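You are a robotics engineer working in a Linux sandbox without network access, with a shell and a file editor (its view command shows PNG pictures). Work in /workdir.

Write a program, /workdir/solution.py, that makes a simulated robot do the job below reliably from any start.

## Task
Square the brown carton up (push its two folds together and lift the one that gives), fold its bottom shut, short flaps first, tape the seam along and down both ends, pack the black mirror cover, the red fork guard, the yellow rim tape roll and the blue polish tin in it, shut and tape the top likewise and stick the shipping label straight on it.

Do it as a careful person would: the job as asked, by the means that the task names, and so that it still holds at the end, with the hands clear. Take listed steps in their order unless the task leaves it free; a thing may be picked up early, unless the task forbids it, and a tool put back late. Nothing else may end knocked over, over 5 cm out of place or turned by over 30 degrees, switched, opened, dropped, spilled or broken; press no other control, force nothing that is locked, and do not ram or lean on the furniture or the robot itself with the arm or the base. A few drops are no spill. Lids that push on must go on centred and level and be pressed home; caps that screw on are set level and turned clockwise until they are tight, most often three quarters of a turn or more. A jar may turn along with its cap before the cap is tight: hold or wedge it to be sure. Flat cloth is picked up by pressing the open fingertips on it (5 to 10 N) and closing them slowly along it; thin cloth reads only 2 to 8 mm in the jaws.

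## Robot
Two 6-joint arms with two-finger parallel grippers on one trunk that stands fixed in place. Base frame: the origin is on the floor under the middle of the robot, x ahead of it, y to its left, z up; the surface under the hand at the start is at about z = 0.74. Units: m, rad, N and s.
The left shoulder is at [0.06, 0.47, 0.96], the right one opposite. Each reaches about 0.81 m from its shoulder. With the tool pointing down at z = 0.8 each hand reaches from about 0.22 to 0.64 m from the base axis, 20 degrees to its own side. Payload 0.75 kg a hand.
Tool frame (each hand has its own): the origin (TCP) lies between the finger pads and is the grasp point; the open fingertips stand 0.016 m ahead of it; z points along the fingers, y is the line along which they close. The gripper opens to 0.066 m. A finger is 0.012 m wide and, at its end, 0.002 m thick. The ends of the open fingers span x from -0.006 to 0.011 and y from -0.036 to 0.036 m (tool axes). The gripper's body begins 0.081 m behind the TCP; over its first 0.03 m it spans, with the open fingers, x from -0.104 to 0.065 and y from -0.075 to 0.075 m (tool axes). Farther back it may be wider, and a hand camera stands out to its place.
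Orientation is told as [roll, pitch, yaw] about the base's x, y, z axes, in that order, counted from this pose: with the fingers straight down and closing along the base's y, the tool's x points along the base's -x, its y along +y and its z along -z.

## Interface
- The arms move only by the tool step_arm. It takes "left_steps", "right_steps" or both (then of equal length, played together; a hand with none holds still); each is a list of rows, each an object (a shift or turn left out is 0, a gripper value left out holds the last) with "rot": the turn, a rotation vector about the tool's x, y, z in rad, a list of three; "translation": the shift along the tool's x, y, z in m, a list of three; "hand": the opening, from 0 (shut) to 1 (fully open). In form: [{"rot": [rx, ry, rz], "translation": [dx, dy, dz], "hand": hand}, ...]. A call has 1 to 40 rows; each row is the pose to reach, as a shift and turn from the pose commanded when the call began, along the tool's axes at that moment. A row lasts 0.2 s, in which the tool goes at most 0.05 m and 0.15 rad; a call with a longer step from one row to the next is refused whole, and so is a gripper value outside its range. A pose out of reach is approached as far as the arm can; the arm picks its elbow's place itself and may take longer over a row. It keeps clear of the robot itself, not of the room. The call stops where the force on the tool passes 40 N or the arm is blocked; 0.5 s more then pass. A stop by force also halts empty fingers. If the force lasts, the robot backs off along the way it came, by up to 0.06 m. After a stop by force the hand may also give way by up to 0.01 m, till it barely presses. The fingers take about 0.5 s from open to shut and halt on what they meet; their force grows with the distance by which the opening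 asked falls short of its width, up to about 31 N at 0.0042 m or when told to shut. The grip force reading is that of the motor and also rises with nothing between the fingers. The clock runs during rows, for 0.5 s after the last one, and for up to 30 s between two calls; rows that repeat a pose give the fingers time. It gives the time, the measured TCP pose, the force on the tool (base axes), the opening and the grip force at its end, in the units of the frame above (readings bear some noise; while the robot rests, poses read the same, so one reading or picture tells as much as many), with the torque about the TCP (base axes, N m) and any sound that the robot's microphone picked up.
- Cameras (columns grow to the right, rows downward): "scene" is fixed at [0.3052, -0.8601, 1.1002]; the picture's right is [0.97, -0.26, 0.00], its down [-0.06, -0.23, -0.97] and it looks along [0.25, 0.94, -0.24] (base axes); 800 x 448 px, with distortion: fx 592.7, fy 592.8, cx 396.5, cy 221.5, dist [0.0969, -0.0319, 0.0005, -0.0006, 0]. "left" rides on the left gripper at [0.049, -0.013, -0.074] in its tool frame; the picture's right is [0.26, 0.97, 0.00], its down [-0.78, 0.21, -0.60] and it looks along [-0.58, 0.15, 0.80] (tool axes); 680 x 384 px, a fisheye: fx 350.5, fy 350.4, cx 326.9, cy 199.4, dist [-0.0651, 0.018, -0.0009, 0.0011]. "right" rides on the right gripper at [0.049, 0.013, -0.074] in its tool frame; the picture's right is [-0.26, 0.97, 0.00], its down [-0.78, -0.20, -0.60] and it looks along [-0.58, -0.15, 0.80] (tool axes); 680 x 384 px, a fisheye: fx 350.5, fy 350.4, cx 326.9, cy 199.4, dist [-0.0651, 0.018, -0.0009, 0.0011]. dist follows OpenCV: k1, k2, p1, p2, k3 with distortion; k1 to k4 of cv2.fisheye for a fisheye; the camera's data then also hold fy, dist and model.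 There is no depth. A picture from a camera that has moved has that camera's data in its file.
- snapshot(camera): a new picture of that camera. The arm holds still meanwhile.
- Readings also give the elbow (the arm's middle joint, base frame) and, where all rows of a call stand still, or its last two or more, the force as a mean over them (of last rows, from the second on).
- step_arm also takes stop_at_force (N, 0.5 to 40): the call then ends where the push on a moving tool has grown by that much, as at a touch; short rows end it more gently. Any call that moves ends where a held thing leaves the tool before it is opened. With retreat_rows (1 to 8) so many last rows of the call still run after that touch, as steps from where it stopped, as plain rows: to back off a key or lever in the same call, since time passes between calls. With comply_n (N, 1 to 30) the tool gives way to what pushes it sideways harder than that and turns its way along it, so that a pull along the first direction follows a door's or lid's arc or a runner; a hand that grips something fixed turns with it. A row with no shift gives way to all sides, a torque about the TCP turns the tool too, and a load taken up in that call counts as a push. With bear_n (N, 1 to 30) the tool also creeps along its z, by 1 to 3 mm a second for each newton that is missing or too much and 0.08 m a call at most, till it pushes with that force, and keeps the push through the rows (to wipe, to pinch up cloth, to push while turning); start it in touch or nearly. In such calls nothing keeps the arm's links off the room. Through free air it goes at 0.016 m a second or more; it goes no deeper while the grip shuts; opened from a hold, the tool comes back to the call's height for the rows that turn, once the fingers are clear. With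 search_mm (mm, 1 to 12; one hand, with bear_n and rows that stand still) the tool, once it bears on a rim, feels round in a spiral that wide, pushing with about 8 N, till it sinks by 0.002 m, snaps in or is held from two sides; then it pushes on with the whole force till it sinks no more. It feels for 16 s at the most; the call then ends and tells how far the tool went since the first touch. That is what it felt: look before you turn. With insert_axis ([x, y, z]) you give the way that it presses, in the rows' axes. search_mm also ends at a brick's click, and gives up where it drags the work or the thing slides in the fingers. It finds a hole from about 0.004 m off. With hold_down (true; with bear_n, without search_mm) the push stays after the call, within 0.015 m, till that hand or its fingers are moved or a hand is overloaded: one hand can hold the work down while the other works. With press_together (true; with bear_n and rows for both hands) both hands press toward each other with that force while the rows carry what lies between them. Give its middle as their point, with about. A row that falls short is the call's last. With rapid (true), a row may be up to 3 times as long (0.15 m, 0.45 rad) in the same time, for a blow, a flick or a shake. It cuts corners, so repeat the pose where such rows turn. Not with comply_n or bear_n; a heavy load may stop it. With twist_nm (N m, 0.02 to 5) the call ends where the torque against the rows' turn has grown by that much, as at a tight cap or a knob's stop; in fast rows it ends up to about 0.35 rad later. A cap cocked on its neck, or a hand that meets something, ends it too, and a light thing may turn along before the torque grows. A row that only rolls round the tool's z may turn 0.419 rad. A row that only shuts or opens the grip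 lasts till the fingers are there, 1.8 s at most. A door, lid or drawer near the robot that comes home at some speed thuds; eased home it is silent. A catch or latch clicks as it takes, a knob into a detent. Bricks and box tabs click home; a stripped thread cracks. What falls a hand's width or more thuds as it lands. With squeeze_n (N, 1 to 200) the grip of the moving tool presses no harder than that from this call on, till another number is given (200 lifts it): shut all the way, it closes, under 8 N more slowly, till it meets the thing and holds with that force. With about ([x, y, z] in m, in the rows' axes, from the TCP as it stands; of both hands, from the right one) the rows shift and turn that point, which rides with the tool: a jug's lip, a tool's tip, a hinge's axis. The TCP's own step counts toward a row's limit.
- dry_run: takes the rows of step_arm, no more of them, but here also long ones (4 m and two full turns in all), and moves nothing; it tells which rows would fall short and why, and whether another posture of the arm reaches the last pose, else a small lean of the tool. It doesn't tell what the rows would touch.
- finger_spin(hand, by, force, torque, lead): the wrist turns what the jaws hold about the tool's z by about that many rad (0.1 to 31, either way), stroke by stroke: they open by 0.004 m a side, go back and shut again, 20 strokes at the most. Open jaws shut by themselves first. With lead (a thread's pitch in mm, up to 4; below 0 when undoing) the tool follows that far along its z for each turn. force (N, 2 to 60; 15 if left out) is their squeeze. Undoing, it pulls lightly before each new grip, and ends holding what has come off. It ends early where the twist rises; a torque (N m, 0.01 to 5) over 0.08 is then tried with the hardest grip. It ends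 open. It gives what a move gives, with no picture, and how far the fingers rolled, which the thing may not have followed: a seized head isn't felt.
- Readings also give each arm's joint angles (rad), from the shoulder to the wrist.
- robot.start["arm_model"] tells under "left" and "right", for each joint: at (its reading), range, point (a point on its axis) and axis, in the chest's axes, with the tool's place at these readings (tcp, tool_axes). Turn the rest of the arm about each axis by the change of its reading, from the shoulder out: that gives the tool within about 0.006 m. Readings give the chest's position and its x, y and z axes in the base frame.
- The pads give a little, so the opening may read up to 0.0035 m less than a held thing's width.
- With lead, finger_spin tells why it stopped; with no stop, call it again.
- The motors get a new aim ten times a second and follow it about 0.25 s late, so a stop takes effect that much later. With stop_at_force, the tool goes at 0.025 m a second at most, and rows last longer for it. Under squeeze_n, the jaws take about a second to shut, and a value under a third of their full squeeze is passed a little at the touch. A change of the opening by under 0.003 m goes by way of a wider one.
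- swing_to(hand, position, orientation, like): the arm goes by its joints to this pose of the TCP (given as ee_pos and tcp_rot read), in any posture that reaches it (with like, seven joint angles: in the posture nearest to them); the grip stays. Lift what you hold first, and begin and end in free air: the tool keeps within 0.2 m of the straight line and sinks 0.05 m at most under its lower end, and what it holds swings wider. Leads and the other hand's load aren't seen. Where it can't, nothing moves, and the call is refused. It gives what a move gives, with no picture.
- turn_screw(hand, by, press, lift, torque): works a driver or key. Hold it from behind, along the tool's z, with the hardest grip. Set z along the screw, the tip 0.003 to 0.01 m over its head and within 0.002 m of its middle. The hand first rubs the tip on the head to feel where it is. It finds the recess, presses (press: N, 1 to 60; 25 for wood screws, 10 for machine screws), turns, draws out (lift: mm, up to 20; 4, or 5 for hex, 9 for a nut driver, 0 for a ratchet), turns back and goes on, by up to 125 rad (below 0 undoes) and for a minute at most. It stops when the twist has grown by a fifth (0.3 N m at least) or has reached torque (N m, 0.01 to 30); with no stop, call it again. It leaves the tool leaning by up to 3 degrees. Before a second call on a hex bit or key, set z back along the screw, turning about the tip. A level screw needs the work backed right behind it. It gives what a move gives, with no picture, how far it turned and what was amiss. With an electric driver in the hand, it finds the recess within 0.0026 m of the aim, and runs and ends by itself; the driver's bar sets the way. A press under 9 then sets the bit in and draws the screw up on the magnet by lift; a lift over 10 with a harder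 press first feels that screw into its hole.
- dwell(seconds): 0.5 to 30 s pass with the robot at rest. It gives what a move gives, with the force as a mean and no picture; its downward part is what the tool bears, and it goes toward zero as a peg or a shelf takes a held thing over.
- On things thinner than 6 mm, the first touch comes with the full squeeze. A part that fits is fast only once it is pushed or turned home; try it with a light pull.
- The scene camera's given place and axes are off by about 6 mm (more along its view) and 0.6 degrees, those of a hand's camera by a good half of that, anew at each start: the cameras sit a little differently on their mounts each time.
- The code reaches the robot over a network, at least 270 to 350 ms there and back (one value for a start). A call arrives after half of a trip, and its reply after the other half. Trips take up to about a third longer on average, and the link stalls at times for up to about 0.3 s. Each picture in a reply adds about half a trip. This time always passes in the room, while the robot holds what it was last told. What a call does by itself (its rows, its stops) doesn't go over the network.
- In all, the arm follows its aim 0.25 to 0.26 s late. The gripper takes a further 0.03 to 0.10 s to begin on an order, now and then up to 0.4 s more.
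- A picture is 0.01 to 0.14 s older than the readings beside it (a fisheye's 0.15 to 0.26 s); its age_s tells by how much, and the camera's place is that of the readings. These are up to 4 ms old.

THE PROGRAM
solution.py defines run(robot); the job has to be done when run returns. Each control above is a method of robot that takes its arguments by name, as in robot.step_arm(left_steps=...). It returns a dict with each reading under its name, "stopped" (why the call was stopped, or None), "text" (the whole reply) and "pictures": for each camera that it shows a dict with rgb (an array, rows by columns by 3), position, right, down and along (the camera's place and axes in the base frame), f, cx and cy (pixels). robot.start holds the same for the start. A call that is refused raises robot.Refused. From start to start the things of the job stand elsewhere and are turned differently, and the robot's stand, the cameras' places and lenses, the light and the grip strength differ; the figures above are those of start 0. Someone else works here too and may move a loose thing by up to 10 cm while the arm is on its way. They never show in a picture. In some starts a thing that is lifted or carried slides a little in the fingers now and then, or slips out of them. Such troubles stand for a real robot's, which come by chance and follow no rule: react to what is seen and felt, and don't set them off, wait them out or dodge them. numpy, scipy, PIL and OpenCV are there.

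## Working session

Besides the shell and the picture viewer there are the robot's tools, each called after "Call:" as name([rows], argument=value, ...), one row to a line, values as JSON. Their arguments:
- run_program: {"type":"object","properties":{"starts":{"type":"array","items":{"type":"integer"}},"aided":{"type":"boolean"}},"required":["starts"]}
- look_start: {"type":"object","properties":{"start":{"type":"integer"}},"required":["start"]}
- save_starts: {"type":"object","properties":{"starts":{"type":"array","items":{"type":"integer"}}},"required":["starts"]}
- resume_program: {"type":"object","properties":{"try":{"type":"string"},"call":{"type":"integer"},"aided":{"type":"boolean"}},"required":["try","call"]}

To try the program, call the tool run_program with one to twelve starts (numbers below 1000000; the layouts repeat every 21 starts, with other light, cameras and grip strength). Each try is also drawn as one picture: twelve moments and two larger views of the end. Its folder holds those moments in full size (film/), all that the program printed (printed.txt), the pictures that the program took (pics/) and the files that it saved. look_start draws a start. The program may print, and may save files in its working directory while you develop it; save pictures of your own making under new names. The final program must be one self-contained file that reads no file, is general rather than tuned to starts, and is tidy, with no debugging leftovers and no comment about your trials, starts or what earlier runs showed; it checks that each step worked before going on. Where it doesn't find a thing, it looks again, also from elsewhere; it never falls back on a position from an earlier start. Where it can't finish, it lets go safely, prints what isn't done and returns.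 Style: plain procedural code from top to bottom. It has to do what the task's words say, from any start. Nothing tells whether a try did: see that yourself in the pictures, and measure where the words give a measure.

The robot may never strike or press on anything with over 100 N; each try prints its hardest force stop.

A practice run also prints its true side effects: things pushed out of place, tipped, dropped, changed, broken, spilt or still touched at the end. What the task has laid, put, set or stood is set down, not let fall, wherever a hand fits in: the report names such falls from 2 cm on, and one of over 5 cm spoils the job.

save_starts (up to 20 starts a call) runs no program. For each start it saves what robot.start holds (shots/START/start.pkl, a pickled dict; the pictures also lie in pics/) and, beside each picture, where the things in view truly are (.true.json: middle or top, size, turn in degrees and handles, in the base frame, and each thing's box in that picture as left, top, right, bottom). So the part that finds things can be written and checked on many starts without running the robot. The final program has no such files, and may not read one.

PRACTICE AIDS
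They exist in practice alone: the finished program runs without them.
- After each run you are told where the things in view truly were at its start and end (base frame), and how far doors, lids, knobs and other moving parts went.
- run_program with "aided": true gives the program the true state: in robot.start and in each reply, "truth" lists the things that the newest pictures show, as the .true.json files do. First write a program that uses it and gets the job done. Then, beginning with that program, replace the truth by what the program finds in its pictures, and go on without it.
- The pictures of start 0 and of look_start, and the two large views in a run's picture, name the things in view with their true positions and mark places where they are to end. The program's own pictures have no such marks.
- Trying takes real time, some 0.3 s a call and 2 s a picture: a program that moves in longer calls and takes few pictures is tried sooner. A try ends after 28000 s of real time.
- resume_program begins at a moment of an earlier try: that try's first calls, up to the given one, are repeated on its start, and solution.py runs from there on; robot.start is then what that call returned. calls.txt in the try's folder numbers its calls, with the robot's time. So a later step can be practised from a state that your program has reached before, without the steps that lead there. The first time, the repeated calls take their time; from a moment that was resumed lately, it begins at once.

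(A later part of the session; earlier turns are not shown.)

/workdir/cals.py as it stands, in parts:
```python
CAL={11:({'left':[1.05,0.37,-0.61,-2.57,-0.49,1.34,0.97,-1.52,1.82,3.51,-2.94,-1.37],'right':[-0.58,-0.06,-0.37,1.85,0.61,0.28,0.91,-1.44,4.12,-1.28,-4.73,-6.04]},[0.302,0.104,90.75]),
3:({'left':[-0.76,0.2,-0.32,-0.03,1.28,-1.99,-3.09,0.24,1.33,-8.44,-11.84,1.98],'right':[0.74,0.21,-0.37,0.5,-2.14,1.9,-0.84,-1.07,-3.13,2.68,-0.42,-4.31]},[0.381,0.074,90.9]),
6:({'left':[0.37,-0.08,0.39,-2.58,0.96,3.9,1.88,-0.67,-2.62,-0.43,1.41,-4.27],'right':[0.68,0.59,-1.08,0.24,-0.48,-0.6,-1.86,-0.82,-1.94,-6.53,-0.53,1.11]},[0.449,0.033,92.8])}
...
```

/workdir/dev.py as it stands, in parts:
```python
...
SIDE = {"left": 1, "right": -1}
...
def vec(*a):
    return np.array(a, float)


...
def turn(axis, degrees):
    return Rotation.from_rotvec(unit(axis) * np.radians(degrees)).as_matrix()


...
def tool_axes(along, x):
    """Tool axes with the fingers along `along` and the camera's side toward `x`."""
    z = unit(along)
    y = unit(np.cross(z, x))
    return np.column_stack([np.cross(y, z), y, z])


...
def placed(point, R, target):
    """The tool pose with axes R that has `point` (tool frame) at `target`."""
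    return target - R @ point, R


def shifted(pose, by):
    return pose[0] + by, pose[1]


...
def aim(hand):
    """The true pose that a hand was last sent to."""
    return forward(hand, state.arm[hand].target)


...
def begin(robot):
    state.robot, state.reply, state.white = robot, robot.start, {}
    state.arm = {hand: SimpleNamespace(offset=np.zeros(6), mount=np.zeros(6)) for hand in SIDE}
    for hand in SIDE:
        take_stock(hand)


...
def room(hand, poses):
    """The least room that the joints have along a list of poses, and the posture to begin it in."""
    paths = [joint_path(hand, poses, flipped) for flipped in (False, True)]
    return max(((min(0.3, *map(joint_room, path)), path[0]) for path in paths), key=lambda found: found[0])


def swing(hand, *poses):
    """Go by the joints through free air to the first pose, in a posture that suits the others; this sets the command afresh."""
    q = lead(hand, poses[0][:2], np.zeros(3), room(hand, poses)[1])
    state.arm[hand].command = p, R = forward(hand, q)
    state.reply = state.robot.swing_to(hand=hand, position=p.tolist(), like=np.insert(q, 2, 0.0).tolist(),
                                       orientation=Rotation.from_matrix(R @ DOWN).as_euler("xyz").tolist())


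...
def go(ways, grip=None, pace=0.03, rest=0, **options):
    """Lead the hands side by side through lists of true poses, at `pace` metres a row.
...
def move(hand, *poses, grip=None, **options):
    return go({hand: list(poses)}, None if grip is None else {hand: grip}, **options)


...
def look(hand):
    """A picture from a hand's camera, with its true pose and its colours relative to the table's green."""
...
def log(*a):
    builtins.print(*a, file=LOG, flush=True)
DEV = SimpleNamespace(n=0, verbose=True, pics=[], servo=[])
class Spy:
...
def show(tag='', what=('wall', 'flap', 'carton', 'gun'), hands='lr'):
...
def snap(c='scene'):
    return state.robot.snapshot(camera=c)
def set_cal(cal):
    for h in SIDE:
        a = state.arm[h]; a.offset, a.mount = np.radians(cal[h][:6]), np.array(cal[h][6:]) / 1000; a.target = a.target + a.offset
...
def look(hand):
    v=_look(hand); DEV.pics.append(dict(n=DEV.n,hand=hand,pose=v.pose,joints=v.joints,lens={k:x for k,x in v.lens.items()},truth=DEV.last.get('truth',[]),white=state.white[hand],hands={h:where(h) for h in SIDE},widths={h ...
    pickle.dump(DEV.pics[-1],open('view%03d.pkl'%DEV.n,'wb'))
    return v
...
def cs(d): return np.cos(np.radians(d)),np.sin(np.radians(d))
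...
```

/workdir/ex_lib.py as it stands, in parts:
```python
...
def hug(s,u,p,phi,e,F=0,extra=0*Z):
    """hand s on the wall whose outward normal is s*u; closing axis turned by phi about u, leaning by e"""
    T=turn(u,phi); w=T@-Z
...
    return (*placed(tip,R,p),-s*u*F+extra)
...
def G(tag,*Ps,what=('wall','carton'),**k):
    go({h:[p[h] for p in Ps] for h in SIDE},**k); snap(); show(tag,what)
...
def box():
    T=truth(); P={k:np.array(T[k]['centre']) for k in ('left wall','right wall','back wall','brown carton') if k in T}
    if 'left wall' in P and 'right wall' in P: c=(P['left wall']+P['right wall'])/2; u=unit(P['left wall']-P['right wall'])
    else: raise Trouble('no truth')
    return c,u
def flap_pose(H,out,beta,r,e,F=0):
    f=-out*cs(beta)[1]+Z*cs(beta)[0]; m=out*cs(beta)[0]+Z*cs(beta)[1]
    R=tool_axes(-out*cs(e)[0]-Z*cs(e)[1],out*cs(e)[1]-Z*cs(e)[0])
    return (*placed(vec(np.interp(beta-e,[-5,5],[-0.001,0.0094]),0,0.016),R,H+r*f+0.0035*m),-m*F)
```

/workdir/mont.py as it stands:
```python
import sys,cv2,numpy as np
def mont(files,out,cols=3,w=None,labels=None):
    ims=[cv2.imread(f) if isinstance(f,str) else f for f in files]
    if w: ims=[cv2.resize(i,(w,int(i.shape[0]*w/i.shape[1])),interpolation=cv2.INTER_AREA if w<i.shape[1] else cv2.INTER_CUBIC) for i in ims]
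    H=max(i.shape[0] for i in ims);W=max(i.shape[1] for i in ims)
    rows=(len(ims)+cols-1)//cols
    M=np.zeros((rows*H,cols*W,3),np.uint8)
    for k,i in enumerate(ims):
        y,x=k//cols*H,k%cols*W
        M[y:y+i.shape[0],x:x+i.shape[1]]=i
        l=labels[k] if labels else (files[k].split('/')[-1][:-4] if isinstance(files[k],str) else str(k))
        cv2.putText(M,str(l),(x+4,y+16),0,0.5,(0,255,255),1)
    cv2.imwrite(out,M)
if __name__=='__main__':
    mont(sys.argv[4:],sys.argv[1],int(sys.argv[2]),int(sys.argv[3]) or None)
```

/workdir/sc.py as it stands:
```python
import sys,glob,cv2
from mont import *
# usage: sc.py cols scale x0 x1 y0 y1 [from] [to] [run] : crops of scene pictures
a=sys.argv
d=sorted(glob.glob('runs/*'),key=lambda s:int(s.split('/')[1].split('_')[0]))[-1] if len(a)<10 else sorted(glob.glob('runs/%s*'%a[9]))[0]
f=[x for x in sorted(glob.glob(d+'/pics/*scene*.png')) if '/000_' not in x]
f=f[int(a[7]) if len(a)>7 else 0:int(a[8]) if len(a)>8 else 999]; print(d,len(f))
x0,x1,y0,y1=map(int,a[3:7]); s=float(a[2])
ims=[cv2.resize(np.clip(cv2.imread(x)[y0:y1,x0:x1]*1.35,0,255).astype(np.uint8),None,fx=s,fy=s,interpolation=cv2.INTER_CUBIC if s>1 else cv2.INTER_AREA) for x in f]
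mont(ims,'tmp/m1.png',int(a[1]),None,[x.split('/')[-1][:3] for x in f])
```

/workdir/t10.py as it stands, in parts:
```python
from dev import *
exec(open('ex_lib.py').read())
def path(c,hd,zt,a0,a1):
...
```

View /workdir/tmp/m1.png

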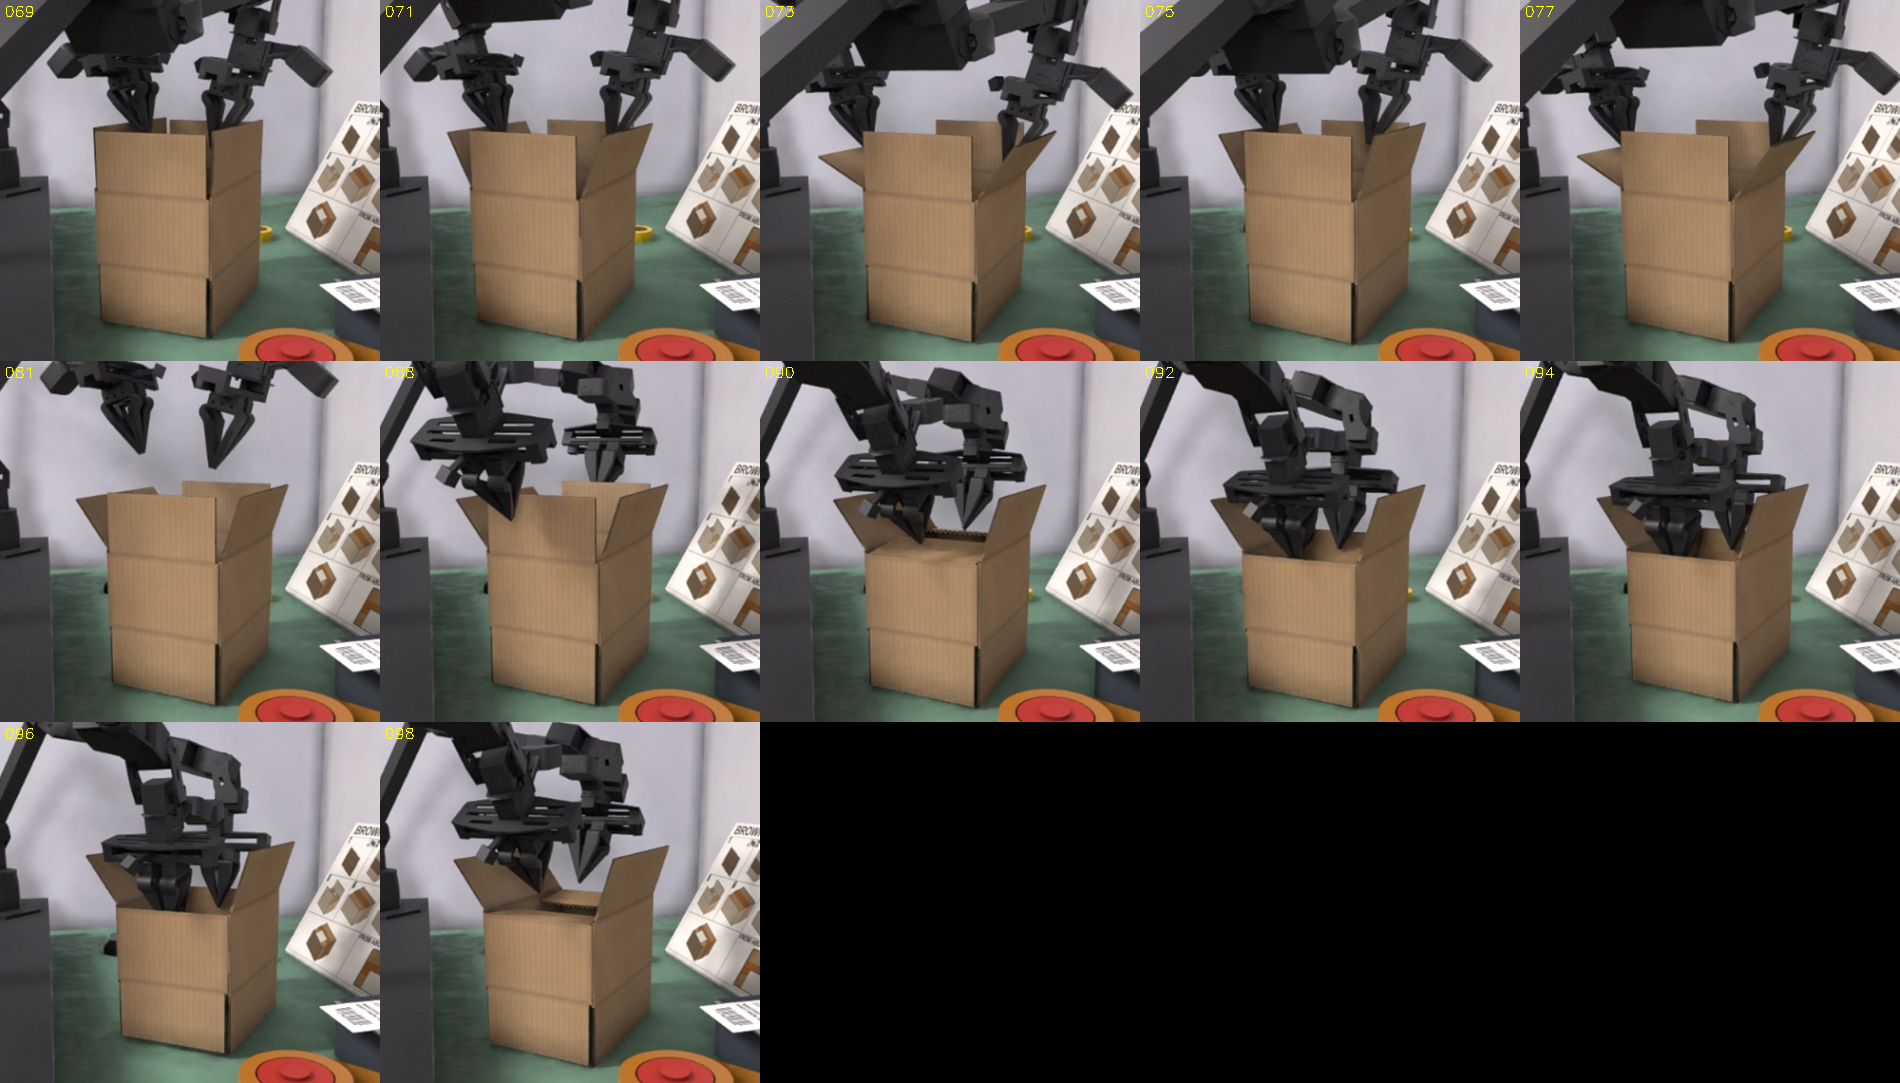

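```bash
cd /workdir
python3 - <<'E'
s=open('ex_lib.py').read()
s=s[:s.index('def flap_pose')]+'''def flap_pose(H,out,beta,r,e,F=0):
    f=-out*cs(beta)[1]+Z*cs(beta)[0]; m=out*cs(beta)[0]+Z*cs(beta)[1]
    R=tool_axes(-out*cs(e)[0]-Z*cs(e)[1],out*cs(e)[1]-Z*cs(e)[0])
    x=0.0094 if beta>e else -0.001
    return (*placed(vec(x,0,0.016),R,H+(r+0.0094-x)*f+0.0035*m),-m*F)
'''
open('ex_lib.py','w').write(s)
E
cat > exp.py <<'E'
def run(robot):
    begin(Spy(robot)); DEV.last=robot.start; set_cal(CAL[3][0])
    c,u=box(); log(c,u)
    go({h:[shifted(aim(h),s*0.03*Y),shifted(aim(h),s*0.06*Y+0.15*Z)] for h,s in SIDE.items()})
    def P(b,r=0.048,F=1,up=0*Z): return {h:flap_pose(c+s*u*0.105+0.047*Z+up,s*u,b,r,np.interp(b,[0,115,140],[45,50,63]),F*np.interp(b,[0,140],[0.5,3])) for h,s in SIDE.items()}
    for h in SIDE: swing(h,P(-30,0.06,up=0.05*Z,F=0)[h],P(0)[h],P(130)[h])
    W=('bottom flap','wall','carton')
    G('near',P(-15,F=0),grip={'left':0,'right':0},what=W)
    G('30',P(0),P(15),P(30),pace=0.01,what=W)
    G('90',P(45),P(60),P(75),P(90),pace=0.01,what=W)
    for hold in (0.5,30,60):
        G('140',*[P(b) for b in np.linspace(90,140,5)],pace=0.01,what=W,rest=1)
        for _ in range(int(np.ceil(hold/30))): robot.dwell(seconds=min(30,hold))
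        snap(); show('held',W)
        G('back',*[P(b,F=0) for b in np.linspace(130,60,6)],pace=0.01,what=W,rest=1)
    go({h:[shifted(aim(h),s*0.06*u+0.08*Z)] for h,s in SIDE.items()}); robot.dwell(seconds=30); snap(); show('up',W); look('left'); look('right'); show('',W)
E
./mk
```

```text
(no output)
```

Call:
resume_program(try="021_start3", call=51, aided=true)

```text
start 3: the program ran to its end; ended at 237 s after 33 calls; force stops 0; side effects: none; picture: runs/025_start3/film.png
truly, at the start (base frame, m): brown carton middle [0.38, 0.145, 0.742], turned -90.0 degrees; black mirror cover middle [0.309, 0.455, 0.755], turned -99.0 degrees; brown carton inside top [0.335, 0.145, 0.818], turned -90.0 degrees; red fork guard middle [0.476, 0.427, 0.753], turned 81.0 degrees; yellow rim tape roll middle [0.571, 0.298, 0.75], turned 113.0 degrees; blue polish tin middle [0.444, 0.308, 0.754], turned 96.0 degrees; shipping label middle [0.535, -0.185, 0.815], turned -90.0 degrees; brown carton back bottom flap middle [0.291, -0.005, 0.751], turned to 0.0 degrees (shut 90.0, open 0.0); brown carton right bottom flap middle [0.295, -0.035, 0.744], turned to -0.0 degrees (shut 90.0, open 0.0); brown carton back wall middle [0.38, -0.005, 0.751], turned to 178.0 degrees (shut 90.0, open 0.0); brown carton right wall middle [0.38, -0.035, 0.744], turned to 2.0 degrees (shut 90.0, open 0.0); brown carton front bottom flap middle [0.291, 0.145, 0.742], turned to 0.0 degrees (shut 90.0, open 0.0); brown carton left bottom flap middle [0.295, 0.175, 0.748], turned to 0.0 degrees (shut 90.0, open 0.0); brown carton back top flap middle [0.469, -0.005, 0.751], turned to 0.0 degrees (shut 90.0, open 0.0); brown carton right top flap middle [0.465,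 -0.035, 0.744], turned to -0.0 degrees (shut 90.0, open 0.0); brown carton left wall middle [0.38, 0.175, 0.748], turned to 2.0 degrees (shut 90.0, open 0.0)
truly, at the end (base frame, m): brown carton middle [0.299, 0.08, 0.866], turned -128.0 degrees; black mirror cover middle [0.309, 0.455, 0.755], turned -99.0 degrees; brown carton inside top [0.359, 0.032, 0.911], turned -128.0 degrees; yellow rim tape roll middle [0.571, 0.298, 0.75], turned 113.0 degrees; shipping label middle [0.535, -0.185, 0.815], turned -90.0 degrees; brown carton left bottom flap middle [0.399, 0.084, 0.916], turned to 85.5 degrees (shut 90.0, open 0.0); brown carton right bottom flap middle [0.315, -0.026, 0.918], turned to 82.9 degrees (shut 90.0, open 0.0); brown carton front bottom flap middle [0.299, 0.08, 0.955], turned to -0.3 degrees (shut 90.0, open 0.0); brown carton back bottom flap middle [0.416, -0.022, 0.955], turned to -1.4 degrees (shut 90.0, open 0.0); brown carton left wall middle [0.424, 0.113, 0.866], turned to 87.4 degrees (shut 90.0, open 0.0); brown carton right wall middle [0.291, -0.054, 0.866], turned to 87.4 degrees (shut 90.0, open 0.0); brown carton back wall middle [0.415, -0.021, 0.866], turned to 92.6 degrees (shut 90.0, open 0.0); brown carton left top flap middle [0.424, 0.113, 0.782], turned to 0.0 degrees (shut 90.0, open 0.0); brown carton right top flap middle [0.291, -0.054, 0.782], turned to 0.0 degrees (shut 90.0, open 0.0); brown carton front top flap middle [0.299, 0.079, 0.778], turned to 0.9 degrees (shut 90.0, open 0.0); brown carton back top flap middle [0.415, -0.021, 0.778], turned to 0.8 degrees (shut 90.0, open 0.0)
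truly, parts that move: brown carton back bottom flap turns from 90 (shut) to 0 (open) degrees: 0 at the start, -1.4 to 0 on the way, -1.4 at the end; brown carton right bottom flap turns from 90 (shut) to 0 (open) degrees: -0 at the start, -0 to 138.3 on the way, 82.9 at the end; brown carton back wall turns from 90 (shut) to 0 (open) degrees: 178 at the start, 84.5 to 178 on the way, 92.6 at the end; brown carton right wall turns from 90 (shut) to 0 (open) degrees: 2 at the start, 2 to 95.5 on the way, 87.4 at the end; brown carton front bottom flap turns from 90 (shut) to 0 (open) degrees: 0 at the start, -2.6 to 0 on the way, -0.3 at the end; brown carton left bottom flap turns from 90 (shut) to 0 (open) degrees: 0 at the start, 0 to 142.4 on the way, 85.5 at the end; brown carton back top flap turns from 90 (shut) to 0 (open) degrees: 0 at the start, 0 to 1 on the way, 0.8 at the end; brown carton right top flap turns from 90 (shut) to 0 (open) degrees: -0 at the start, -0 to -0 on the way, 0 at the end
```

```bash
cd /workdir; ./lg
```

```text
/workdir/runs/025_start3
[0.354 0.026 0.866] [0.616 0.788 0.   ]
#5 near L e[-1 -1 -4] F[3 0 2] w0 R e[-1  1  3] F[0 1 2] w0 | carton [0.289, 0.067, 0.866] y-128 t90, leaflet [0.744, 0.13, 0.873] y-90 t0, RW 95
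#7 30 L e[10 10 -4] F[8 1 2] w0 R e[-1 -1  0] F[-6 -7  1] w0 | carton [0.292, 0.069, 0.866] y-129 t90, leaflet [0.744, 0.13, 0.873] y-90 t0, LBF 19, RBF 28, RW 90
#9 90 L e[7 7 0] F[2 3 6] w0 R e[-1  1  2] F[-3 -4  4] w0 | carton [0.292, 0.069, 0.866] y-129 t90, LBF 87, RBF 85, RW 90
#11 140 L e[ 2  2 -4] F[ 0 -3 -1] w0 R e[-1  0  0] F[-1 -3  2] w0 | carton [0.292, 0.069, 0.866] y-129 t90, LBF 141, RBF 137, RW 90
#12 held L e[ 2  2 -4] F[ 0 -3 -1] w0 R e[-1  0  0] F[-1 -3  2] w0 | carton [0.292, 0.069, 0.866] y-129 t90, LBF 141, RBF 137, RW 90
#14 back L e[ 0  0 -6] F[ 0 -1 -3] w0 R e[ 1  0 -1] F[ 3  5 -2] w0 | carton [0.292, 0.069, 0.866] y-128 t90, LBF 80, RBF 78, RW 89
#16 140 L e[ 2  2 -6] F[ 0 -2 -1] w0 R e[ 0  0 -1] F[-2 -3  2] w0 | carton [0.292, 0.069, 0.866] y-128 t90, LBF 142, RBF 138, RW 89
#17 held L e[ 2  2 -6] F[ 0 -2 -1] w0 R e[ 0  0 -1] F[-2 -3  2] w0 | carton [0.293, 0.069, 0.866] y-128 t90, LBF 138, RBF 136, RW 89
#19 back L e[ 0 -1 -6] F[ 0  0 -4] w0 R e[ 1  1 -1] F[ 3  4 -1] w0 | BBF -1, carton [0.293, 0.068, 0.866] y-128 t90, LBF 85, RBF 82, RW 89
#21 140 L e[ 3  4 -5] F[-3  0 -2] w0 R e[-3 11 24] F[-5 -7 18] w0 | BBF -1, carton [0.297, 0.078, 0.866] y-128 t90, FBF -2, LBF 137, RBF 110, RW 88
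#22 held L e[ 3  4 -5] F[-3  0 -2] w0 R e[-3 11 24] F[-5 -7 18] w0 | BBF -1, carton [0.299, 0.08, 0.866] y-129 t90, FBF -2, LBF 131, RBF 110, RW 87
#24 back L e[ 0  0 -6] F[ 2 -1 -3] w0 R e[ 1  1 -1] F[ 4  6 -1] w0 | BBF -1, carton [0.299, 0.08, 0.866] y-128 t90, LBF 85, RBF 82, RW 87
#26 up L e[ 1  2 -2] F[-5  4 -2] w0 R e[1 1 2] F[3 4 0] w0 | BBF -1, carton [0.299, 0.08, 0.866] y-128 t90, leaflet [0.744, 0.13, 0.873] y-90 t0, LBF 85, RBF 82, RW 87
#28  L e[ 1  2 -2] F[-5  4 -2] w0 R e[1 1 2] F[3 4 0] w0 | BBF -1, carton [0.299, 0.08, 0.866] y-128 t90, LBF 85, RBF 82, RW 87
```

```bash
cd /workdir
cat > exp.py <<'E'
def run(robot):
    begin(Spy(robot)); DEV.last=robot.start; set_cal(CAL[3][0])
    c0=vec(0.357,0.029,0.866); c1=vec(0.34,-0.03,0.866)
    W=('bottom flap','wall','carton')
    def P(t,gap=0,F=0,up=0):
        n=turn(Z,141-71*t)@X; c=c0+(c1-c0)*t+(0.015+up)*Z
        return {h:hug(s,n,c+s*n*(0.0785+gap),0,40,F) for h,s in SIDE.items()}
    for h in SIDE: move(h,shifted(aim(h),0.04*Z+SIDE[h]*0.05*Y))
    for h in SIDE:
        log(room(h,[P(0,0.04,up=0.14)[h],P(0,0.02)[h],P(0.5)[h],P(1)[h]])[0])
        swing(h,P(0,0.04,up=0.14)[h],P(0)[h],P(0.5)[h],P(1)[h])
    G('near',P(0,0.015),grip={'left':1,'right':1},what=W)
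    G('hug',P(0),P(0,0,5),pace=0.008,what=W)
    G('turn',P(0,0,5,0.01),*[P(t,0,5,0.01) for t in (0.25,0.5,0.75,1)],P(1,0,5),pace=0.012,what=W)
    G('off',P(1),P(1,0.02),P(1,0.04,up=0.14),pace=0.012,what=W)
    n=turn(Z,70)@X; c=c1
    def P(b,r=0.05,F=1,up=0*Z): return {h:flap_pose(c+s*n*0.075+0.051*Z+up,s*n,b,r,45,F*np.interp(b,[0,90],[0.5,3])) for h,s in SIDE.items()}
    for h in SIDE: swing(h,P(-30,0.06,up=0.05*Z,F=0)[h],P(0)[h],P(90)[h])
    G('near',P(-15,F=0),what=W)
    G('15',P(0),P(15),pace=0.008,what=W)
    for b in (30,45,60,75,90):
        G(str(b),P(b),pace=0.008,what=W,rest=1)
    look('left'); look('right')
    robot.dwell(seconds=30)
    G('back',*[P(b,F=0) for b in (75,60,45,30)],pace=0.01,what=W)
    go({h:[shifted(aim(h),s*0.03*n+0.08*Z)] for h,s in SIDE.items()}); snap(); show('up',W); look('left'); look('right'); show('',W)
E
./mk; tail -1 runs/025_start3/calls.txt
```

```text
84 236.4 s snapshot
```

```bash
cd /workdir && cat exp.py && cat ex_lib.py && cat mk
```

```text
def run(robot):
    begin(Spy(robot)); DEV.last=robot.start; set_cal(CAL[3][0])
    c0=vec(0.357,0.029,0.866); c1=vec(0.34,-0.03,0.866)
    W=('bottom flap','wall','carton')
    def P(t,gap=0,F=0,up=0):
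        n=turn(Z,141-71*t)@X; c=c0+(c1-c0)*t+(0.015+up)*Z
        return {h:hug(s,n,c+s*n*(0.0785+gap),0,40,F) for h,s in SIDE.items()}
    for h in SIDE: move(h,shifted(aim(h),0.04*Z+SIDE[h]*0.05*Y))
    for h in SIDE:
        log(room(h,[P(0,0.04,up=0.14)[h],P(0,0.02)[h],P(0.5)[h],P(1)[h]])[0])
        swing(h,P(0,0.04,up=0.14)[h],P(0)[h],P(0.5)[h],P(1)[h])
    G('near',P(0,0.015),grip={'left':1,'right':1},what=W)
    G('hug',P(0),P(0,0,5),pace=0.008,what=W)
    G('turn',P(0,0,5,0.01),*[P(t,0,5,0.01) for t in (0.25,0.5,0.75,1)],P(1,0,5),pace=0.012,what=W)
    G('off',P(1),P(1,0.02),P(1,0.04,up=0.14),pace=0.012,what=W)
    n=turn(Z,70)@X; c=c1
    def P(b,r=0.05,F=1,up=0*Z): return {h:flap_pose(c+s*n*0.075+0.051*Z+up,s*n,b,r,45,F*np.interp(b,[0,90],[0.5,3])) for h,s in SIDE.items()}
    for h in SIDE: swing(h,P(-30,0.06,up=0.05*Z,F=0)[h],P(0)[h],P(90)[h])
    G('near',P(-15,F=0),what=W)
    G('15',P(0),P(15),pace=0.008,what=W)
    for b in (30,45,60,75,90):
        G(str(b),P(b),pace=0.008,what=W,rest=1)
    look('left'); look('right')
    robot.dwell(seconds=30)
    G('back',*[P(b,F=0) for b in (75,60,45,30)],pace=0.01,what=W)
    go({h:[shifted(aim(h),s*0.03*n+0.08*Z)] for h,s in SIDE.items()}); snap(); show('up',W); look('left'); look('right'); show('',W)
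def square(place,top=93):
    c=vec(place[0],place[1],TABLE); u=turn(Z,place[2])@X; n=turn(Z,-90)@u
    A=c+0.179*u; C=c-0.179*u
    def H(s,p,el,F=0*Z): return (*placed(vec(-0.001,0,0.016),tool_axes(-s*u*cs(el)[0]-Z*cs(el)[1],s*u),p),F)
    a0=A+0.005*u+0.004*Z; c0=C+0.005*u+0.0075*Z
    go({'left':[H(1,a0+0.12*Z,67),H(1,a0+0.02*Z,67)],'right':[H(-1,c0-0.015*u+0.12*Z,62),H(-1,c0-0.015*u+0.02*Z,62)]},{'left':0.75,'right':0.75})
    go({'left':[H(1,a0,67,-2*Z)],'right':[H(-1,c0-0.015*u,62)]},pace=0.008); show('down',())
    go({'left':[H(1,a0,67,-2*Z),H(1,a0,67,-6*u-2*Z)],'right':[H(-1,c0,62),H(-1,c0,62,6*u)]},pace=0.008)
    def st(t,load=1):
        B=c0-0.0075*Z+u*(0.15*max(cs(t)[0],0)+0.01*cs(t)[1])
        a=B+0.21*u+Z*np.interp(t,[15,30,70,105],[0.004,0.007,0.011,0.04]); k=B+0.15*(-cs(t)[0]*u+cs(t)[1]*Z)+0.002*Z
        F=unit(k-a)*min(16,4/cs(t)[1])*load
        return H(1,a,np.interp(t,[20,70,105],[67,48,25]),F-Z*np.interp(t,[10,30],[1,0])),H(-1,k,np.interp(t,[10,20,40,60,80,105],[62,66,76,83,89,92]),-F)
    def both(*ts,load=1):
        P=[st(t,load) for t in ts]
        go({'left':[p[0] for p in P],'right':[p[1] for p in P]},pace=0.012,rest=1); snap(); show('arc'+str(ts[-1]),('wall','carton'))
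    both(8,15,20,30)
    both(40,50,60,70,80)
    both(top)
    go({h:[shifted(aim(h),s*0.03*u+0.01*Z),shifted(aim(h),s*0.05*u+0.1*Z)] for h,s in SIDE.items()}); snap(); show('free',('wall','carton'))
def hug(s,u,p,phi,e,F=0,extra=0*Z):
    """hand s on the wall whose outward normal is s*u; closing axis turned by phi about u, leaning by e"""
    T=turn(u,phi); w=T@-Z
    R=tool_axes(-s*u*cs(e)[0]+w*cs(e)[1],-s*u*cs(e)[1]-w*cs(e)[0])
    tip=vec(np.interp(e,[-5,5],[-0.001,0.0094]),0,0.016)
    return (*placed(tip,R,p),-s*u*F+extra)
def diag(t): return np.sqrt(0.21**2+0.15**2+2*0.21*0.15*cs(t)[0])
def diamond(M,line,t,flip,e,F):
    """line: unit vector from right fold to left fold"""
    w=turn(line,flip)@unit(np.cross(line,np.cross(line,Z)))
    return {h:(*placed(vec(-0.001,0,0.016),tool_axes(-s*line*cs(e)[0]+w*cs(e)[1],s*line*cs(e)[1]+w*cs(e)[0]),M+s*line*(diag(t)/2-0.003)),-s*line*F) for h,s in SIDE.items()}
def G(tag,*Ps,what=('wall','carton'),**k):
    go({h:[p[h] for p in Ps] for h in SIDE},**k); snap(); show(tag,what)
def tipgap():
    a,b=[where(h)[0]+where(h)[1]@vec(-0.001,0,0.016) for h in SIDE]; return np.linalg.norm(a-b)
def crack(place,shift=0.018):
    c=vec(place[0],place[1],TABLE); u=turn(Z,place[2])@X; n=turn(Z,-90)@u; c=c-shift*n
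    A=c+0.179*u; C=c-0.179*u
    def H(s,p,el,F=0*Z): return (*placed(vec(-0.001,0,0.016),tool_axes(-s*u*cs(el)[0]-Z*cs(el)[1],s*u),p),F)
    a0=A+0.005*u+0.004*Z; c0=C+0.005*u+0.0075*Z
    go({'left':[H(1,a0+0.12*Z,67),H(1,a0+0.02*Z,67)],'right':[H(-1,c0-0.015*u+0.12*Z,62),H(-1,c0-0.015*u+0.02*Z,62)]},{'left':0.75,'right':0.75})
    go({'left':[H(1,a0,67,-2*Z)],'right':[H(-1,c0-0.015*u,62)]},pace=0.008); show('down',())
    go({'left':[H(1,a0,67,-2*Z),H(1,a0,67,-6*u-2*Z)],'right':[H(-1,c0,62),H(-1,c0,62,6*u)]},pace=0.008)
    def st(t,load=1):
        B=c0-0.0075*Z+u*(0.15*max(cs(t)[0],0)+0.01*cs(t)[1])
        a=B+0.21*u+Z*np.interp(t,[15,30,70,105],[0.004,0.007,0.011,0.04]); k=B+0.15*(-cs(t)[0]*u+cs(t)[1]*Z)+0.002*Z
        F=unit(k-a)*min(16,4/cs(t)[1])*load
        return {'left':H(1,a,np.interp(t,[20,70,105],[67,48,25]),F-Z*np.interp(t,[10,30],[1,0])),'right':H(-1,k,np.interp(t,[10,20,40,60,80,105],[62,66,76,83,89,92]),-F)}
    G('arc30',*[st(t) for t in (8,15,20,30)],pace=0.012,rest=1); log('gap',tipgap(),diag(theta()))
    return c,u,n
GUN_EL=52
GUN_TOOL=(vec(-0.036,-0.015,-0.003),tool_axes(vec(cs(GUN_EL)[0],0,-cs(GUN_EL)[1]),X))
ROLLER=vec(0.150,-0.044,0)
def gunpose(p,d,al,F=0*Z):
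    """roller centre at p, travelling along d, handle leaning ahead by al"""
    hub=np.cross(Z,d); a=-d*cs(al)[1]-Z*cs(al)[0]; Rg=np.column_stack([a,np.cross(hub,a),hub])
    return p+Rg@(GUN_TOOL[0]-ROLLER),Rg@GUN_TOOL[1],F+3*Z
def box():
    T=truth(); P={k:np.array(T[k]['centre']) for k in ('left wall','right wall','back wall','brown carton') if k in T}
    if 'left wall' in P and 'right wall' in P: c=(P['left wall']+P['right wall'])/2; u=unit(P['left wall']-P['right wall'])
    else: raise Trouble('no truth')
    return c,u
def flap_pose(H,out,beta,r,e,F=0):
    f=-out*cs(beta)[1]+Z*cs(beta)[0]; m=out*cs(beta)[0]+Z*cs(beta)[1]
    R=tool_axes(-out*cs(e)[0]-Z*cs(e)[1],out*cs(e)[1]-Z*cs(e)[0])
    x=0.0094 if beta>e else -0.001
    return (*placed(vec(x,0,0.016),R,H+(r+0.0094-x)*f+0.0035*m),-m*F)
#!/bin/bash
cd /workdir; cat src/[a-y]*.py src/z_dev.py > dev.py; cat dev.py cals.py ex_lib.py exp.py > solution.py; python3 -m py_compile solution.py
```

Call:
resume_program(try="025_start3", call=84, aided=true)

```text
start 3: the program ran to its end; ended at 322 s after 37 calls; force stops 2, the hardest at 40 N; side effects: carton back bottom is still touched; picture: runs/026_start3/film.png
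truly, at the start (base frame, m): brown carton middle [0.38, 0.145, 0.742], turned -90.0 degrees; black mirror cover middle [0.309, 0.455, 0.755], turned -99.0 degrees; brown carton inside top [0.335, 0.145, 0.818], turned -90.0 degrees; red fork guard middle [0.476, 0.427, 0.753], turned 81.0 degrees; yellow rim tape roll middle [0.571, 0.298, 0.75], turned 113.0 degrees; blue polish tin middle [0.444, 0.308, 0.754], turned 96.0 degrees; shipping label middle [0.535, -0.185, 0.815], turned -90.0 degrees; brown carton back bottom flap middle [0.291, -0.005, 0.751], turned to 0.0 degrees (shut 90.0, open 0.0); brown carton right bottom flap middle [0.295, -0.035, 0.744], turned to -0.0 degrees (shut 90.0, open 0.0); brown carton back wall middle [0.38, -0.005, 0.751], turned to 178.0 degrees (shut 90.0, open 0.0); brown carton right wall middle [0.38, -0.035, 0.744], turned to 2.0 degrees (shut 90.0, open 0.0); brown carton front bottom flap middle [0.291, 0.145, 0.742], turned to 0.0 degrees (shut 90.0, open 0.0); brown carton left bottom flap middle [0.295, 0.175, 0.748], turned to 0.0 degrees (shut 90.0, open 0.0); brown carton back top flap middle [0.469, -0.005, 0.751], turned to 0.0 degrees (shut 90.0, open 0.0); brown carton right top flap middle [0.465, -0.035, 0.744], turned to -0.0 degrees (shut 90.0, open 0.0); brown carton left wall middle [0.38, 0.175, 0.748], turned to 2.0 degrees (shut 90.0, open 0.0)
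truly, at the end (base frame, m): brown carton middle [0.379, 0.083, 0.882], turned 160.0 degrees; yellow rim tape roll middle [0.571, 0.298, 0.75], turned 113.0 degrees; shipping label middle [0.535, -0.185, 0.815], turned -90.0 degrees; brown carton left wall middle [0.382, 0.001, 0.981], turned to 87.4 degrees (shut 90.0, open 0.0); brown carton left bottom flap middle [0.325, 0.03, 0.966], turned to 80.2 degrees (shut 90.0, open 0.0); brown carton left top flap middle [0.452, -0.035, 0.949], turned to 0.1 degrees (shut 90.0, open 0.0); brown carton front bottom flap middle [0.305, 0.121, 0.916], turned to -0.8 degrees (shut 90.0, open 0.0); brown carton back wall middle [0.309, -0.054, 0.882], turned to 92.6 degrees (shut 90.0, open 0.0); brown carton back bottom flap middle [0.235, -0.017, 0.916], turned to -1.0 degrees (shut 90.0, open 0.0); brown carton front top flap middle [0.451, 0.045, 0.849], turned to 1.4 degrees (shut 90.0, open 0.0); brown carton back top flap middle [0.382, -0.092, 0.849], turned to -1.4 degrees (shut 90.0, open 0.0); brown carton right wall middle [0.306, 0.029, 0.783], turned to 87.4 degrees (shut 90.0, open 0.0); brown carton right top flap middle [0.377, -0.007, 0.754], turned to 3.6 degrees (shut 90.0, open 0.0); red tape gun middle [0.364, -0.271, 0.769], turned 10.0 degrees; carton leaflet middle [0.744, 0.13, 0.873], turned -90.0 degrees; label feeder middle [0.561, -0.185, 0.777], turned -90.0 degrees
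truly, parts that move: brown carton back bottom flap turns from 90 (shut) to 0 (open) degrees: 0 at the start, -1.7 to 7.9 on the way, -1 at the end; brown carton right bottom flap turns from 90 (shut) to 0 (open) degrees: -0 at the start, -0 to 142.2 on the way, 85 at the end; brown carton back wall turns from 90 (shut) to 0 (open) degrees: 178 at the start, 84.5 to 178 on the way, 92.6 at the end; brown carton right wall turns from 90 (shut) to 0 (open) degrees: 2 at the start, 2 to 95.5 on the way, 87.4 at the end; brown carton front bottom flap turns from 90 (shut) to 0 (open) degrees: 0 at the start, -2.4 to 1.2 on the way, -0.8 at the end; brown carton left bottom flap turns from 90 (shut) to 0 (open) degrees: 0 at the start, 0 to 140.4 on the way, 80.2 at the end; brown carton back top flap turns from 90 (shut) to 0 (open) degrees: 0 at the start, -2 to 1.4 on the way, -1.4 at the end; brown carton right top flap turns from 90 (shut) to 0 (open) degrees: -0 at the start, -0 to 4 on the way, 3.6 at the end
```

```bash
cd /workdir && ./lg 260; python3 sc.py 5 0.95 180 580 20 400
```

```text
/workdir/runs/026_start3
-1.3501810257738018
-0.13420751668647984
#6 near L e[0 0 2] F[ 0 -2  1] w66 R e[0 0 0] F[-3 -4  0] w66 | BBF -1, carton [0.297, 0.075, 0.866] y-128 t90, LBF 81, RBF 86, RW 87
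#8 hug L e[ 1 -2  3] F[-7  6  1] w66 R e[ 0 -3 -2] F[ -3 -12   0] w66 | BBF -1, carton [0.302, 0.076, 0.868] y-130 t84, LBF 81, RBF 86, RW 92
   !! #9 ['left hand out of reach, approached as far as the arm can: row 7 (row 7: joint 6 at its end (1 is at the shoulder); short by 0.006 m and 0.07 rad)']
#10 turn L e[0 0 0] F[-4  5 -3] w66 R e[0 0 0] F[ 9 -1 -2] w66 | BBF -1, carton [0.31, 0.077, 0.874] y-148 t87, LBF 81, RBF 86, RW 92
   !! #11 ['left hand out of reach, approached as far as the arm can: row 1 (row 1: joint 6 at its end (1 is at the shoulder); short by 0.013 m and 0.07 rad)']
#12 off L e[0 0 0] F[-5  7 -2] w66 R e[0 0 0] F[10 -4 -2] w66 | BBF -1, carton [0.313, 0.076, 0.877] y-151 t84, LBF 81, RBF 86, RW 92
#16 near L e[ 0 -1  0] F[0 0 2] w66 R e[1 0 1] F[0 0 3] w66 | carton [0.355, 0.052, 0.888] y150 t90, FBF 1, LBF 80, RBF 85, RW 89
#18 15 L e[22 22 -2] F[-1 19  2] w66 R e[ 2 -6 -1] F[-10 -19   3] w66 | carton [0.357, 0.047, 0.887] y156 t88, LBF 80, RBF 85, RW 87
   !! #19 ['stopped in row 4 (right hand): the force on the tool passed its limit at 40 N (the readings are from after the stop); the commanded pose is now the measured one']
#20 30 L e[0 0 0] F[2 0 0] w66 R e[0 0 0] F[-2 -2  1] w66 | BBF -1, carton [0.371, 0.051, 0.887] y155 t88, LBF 80, RBF 85, RW 87
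   !! #21 ['stopped in row 11 (left hand): the arm was blocked (hand on something outside); the commanded pose is now the measured one']
#22 45 L e[0 0 0] F[ 3 -1  0] w66 R e[0 0 0] F[0 0 1] w66 | BBF -1, carton [0.37, 0.066, 0.884] y159 t88, LBF 80, RBF 85, RW 87
   !! #23 ['stopped in row 11 (left hand): the arm was blocked (hand on something outside); the commanded pose is now the measured one']
#24 60 L e[0 0 0] F[ 3 -1  0] w66 R e[0 0 0] F[ 0 -1  1] w66 | BBF -1, carton [0.372, 0.072, 0.883] y159 t88, LBF 80, RBF 85, RW 87
   !! #25 ['stopped in row 12 (left hand): the arm was blocked (hand on something outside); the commanded pose is now the measured one']
#26 75 L e[0 0 0] F[ 0  1 -1] w66 R e[0 0 0] F[ 1 -1  1] w66 | BBF -1, carton [0.375, 0.08, 0.883] y160 t88, LBF 80, RBF 85, RW 87
   !! #27 ['stopped in row 12 (right hand): the force on the tool passed its limit at 40 N (the readings are from after the stop); the commanded pose is now the measured one']
#28 90 L e[0 0 0] F[-4  2  0] w66 R e[0 0 0] F[ 0 -1  1] w66 | BBF -1, carton [0.377, 0.084, 0.882] y160 t88, LBF 80, RBF 85, RW 87
   !! #31 ['stopped in row 11 (left hand): the arm was blocked (hand on something outside); the commanded pose is now the measured one']
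#32 back L e[0 0 0] F[0 0 0] w66 R e[0 0 0] F[-1 -2  0] w66 | BBF -1, carton [0.378, 0.084, 0.882] y160 t88, leaflet [0.744, 0.13, 0.873] y-90 t0, RW 87
#34 up L e[ 0 -1 10] F[ 0  0 -2] w66 R e[1 1 9] F[ 0  0 -4] w66 | BBF -1, carton [0.379, 0.083, 0.882] y160 t88, leaflet [0.744, 0.13, 0.873] y-90 t0, RW 87
#36  L e[ 0 -1 10] F[ 0  0 -2] w66 R e[1 1 9] F[ 0  0 -4] w66 | BBF -1, carton [0.379, 0.083, 0.882] y160 t88, leaflet [0.744, 0.13, 0.873] y-90 t0, LBF 80, RW 87
runs/026_start3 13
```

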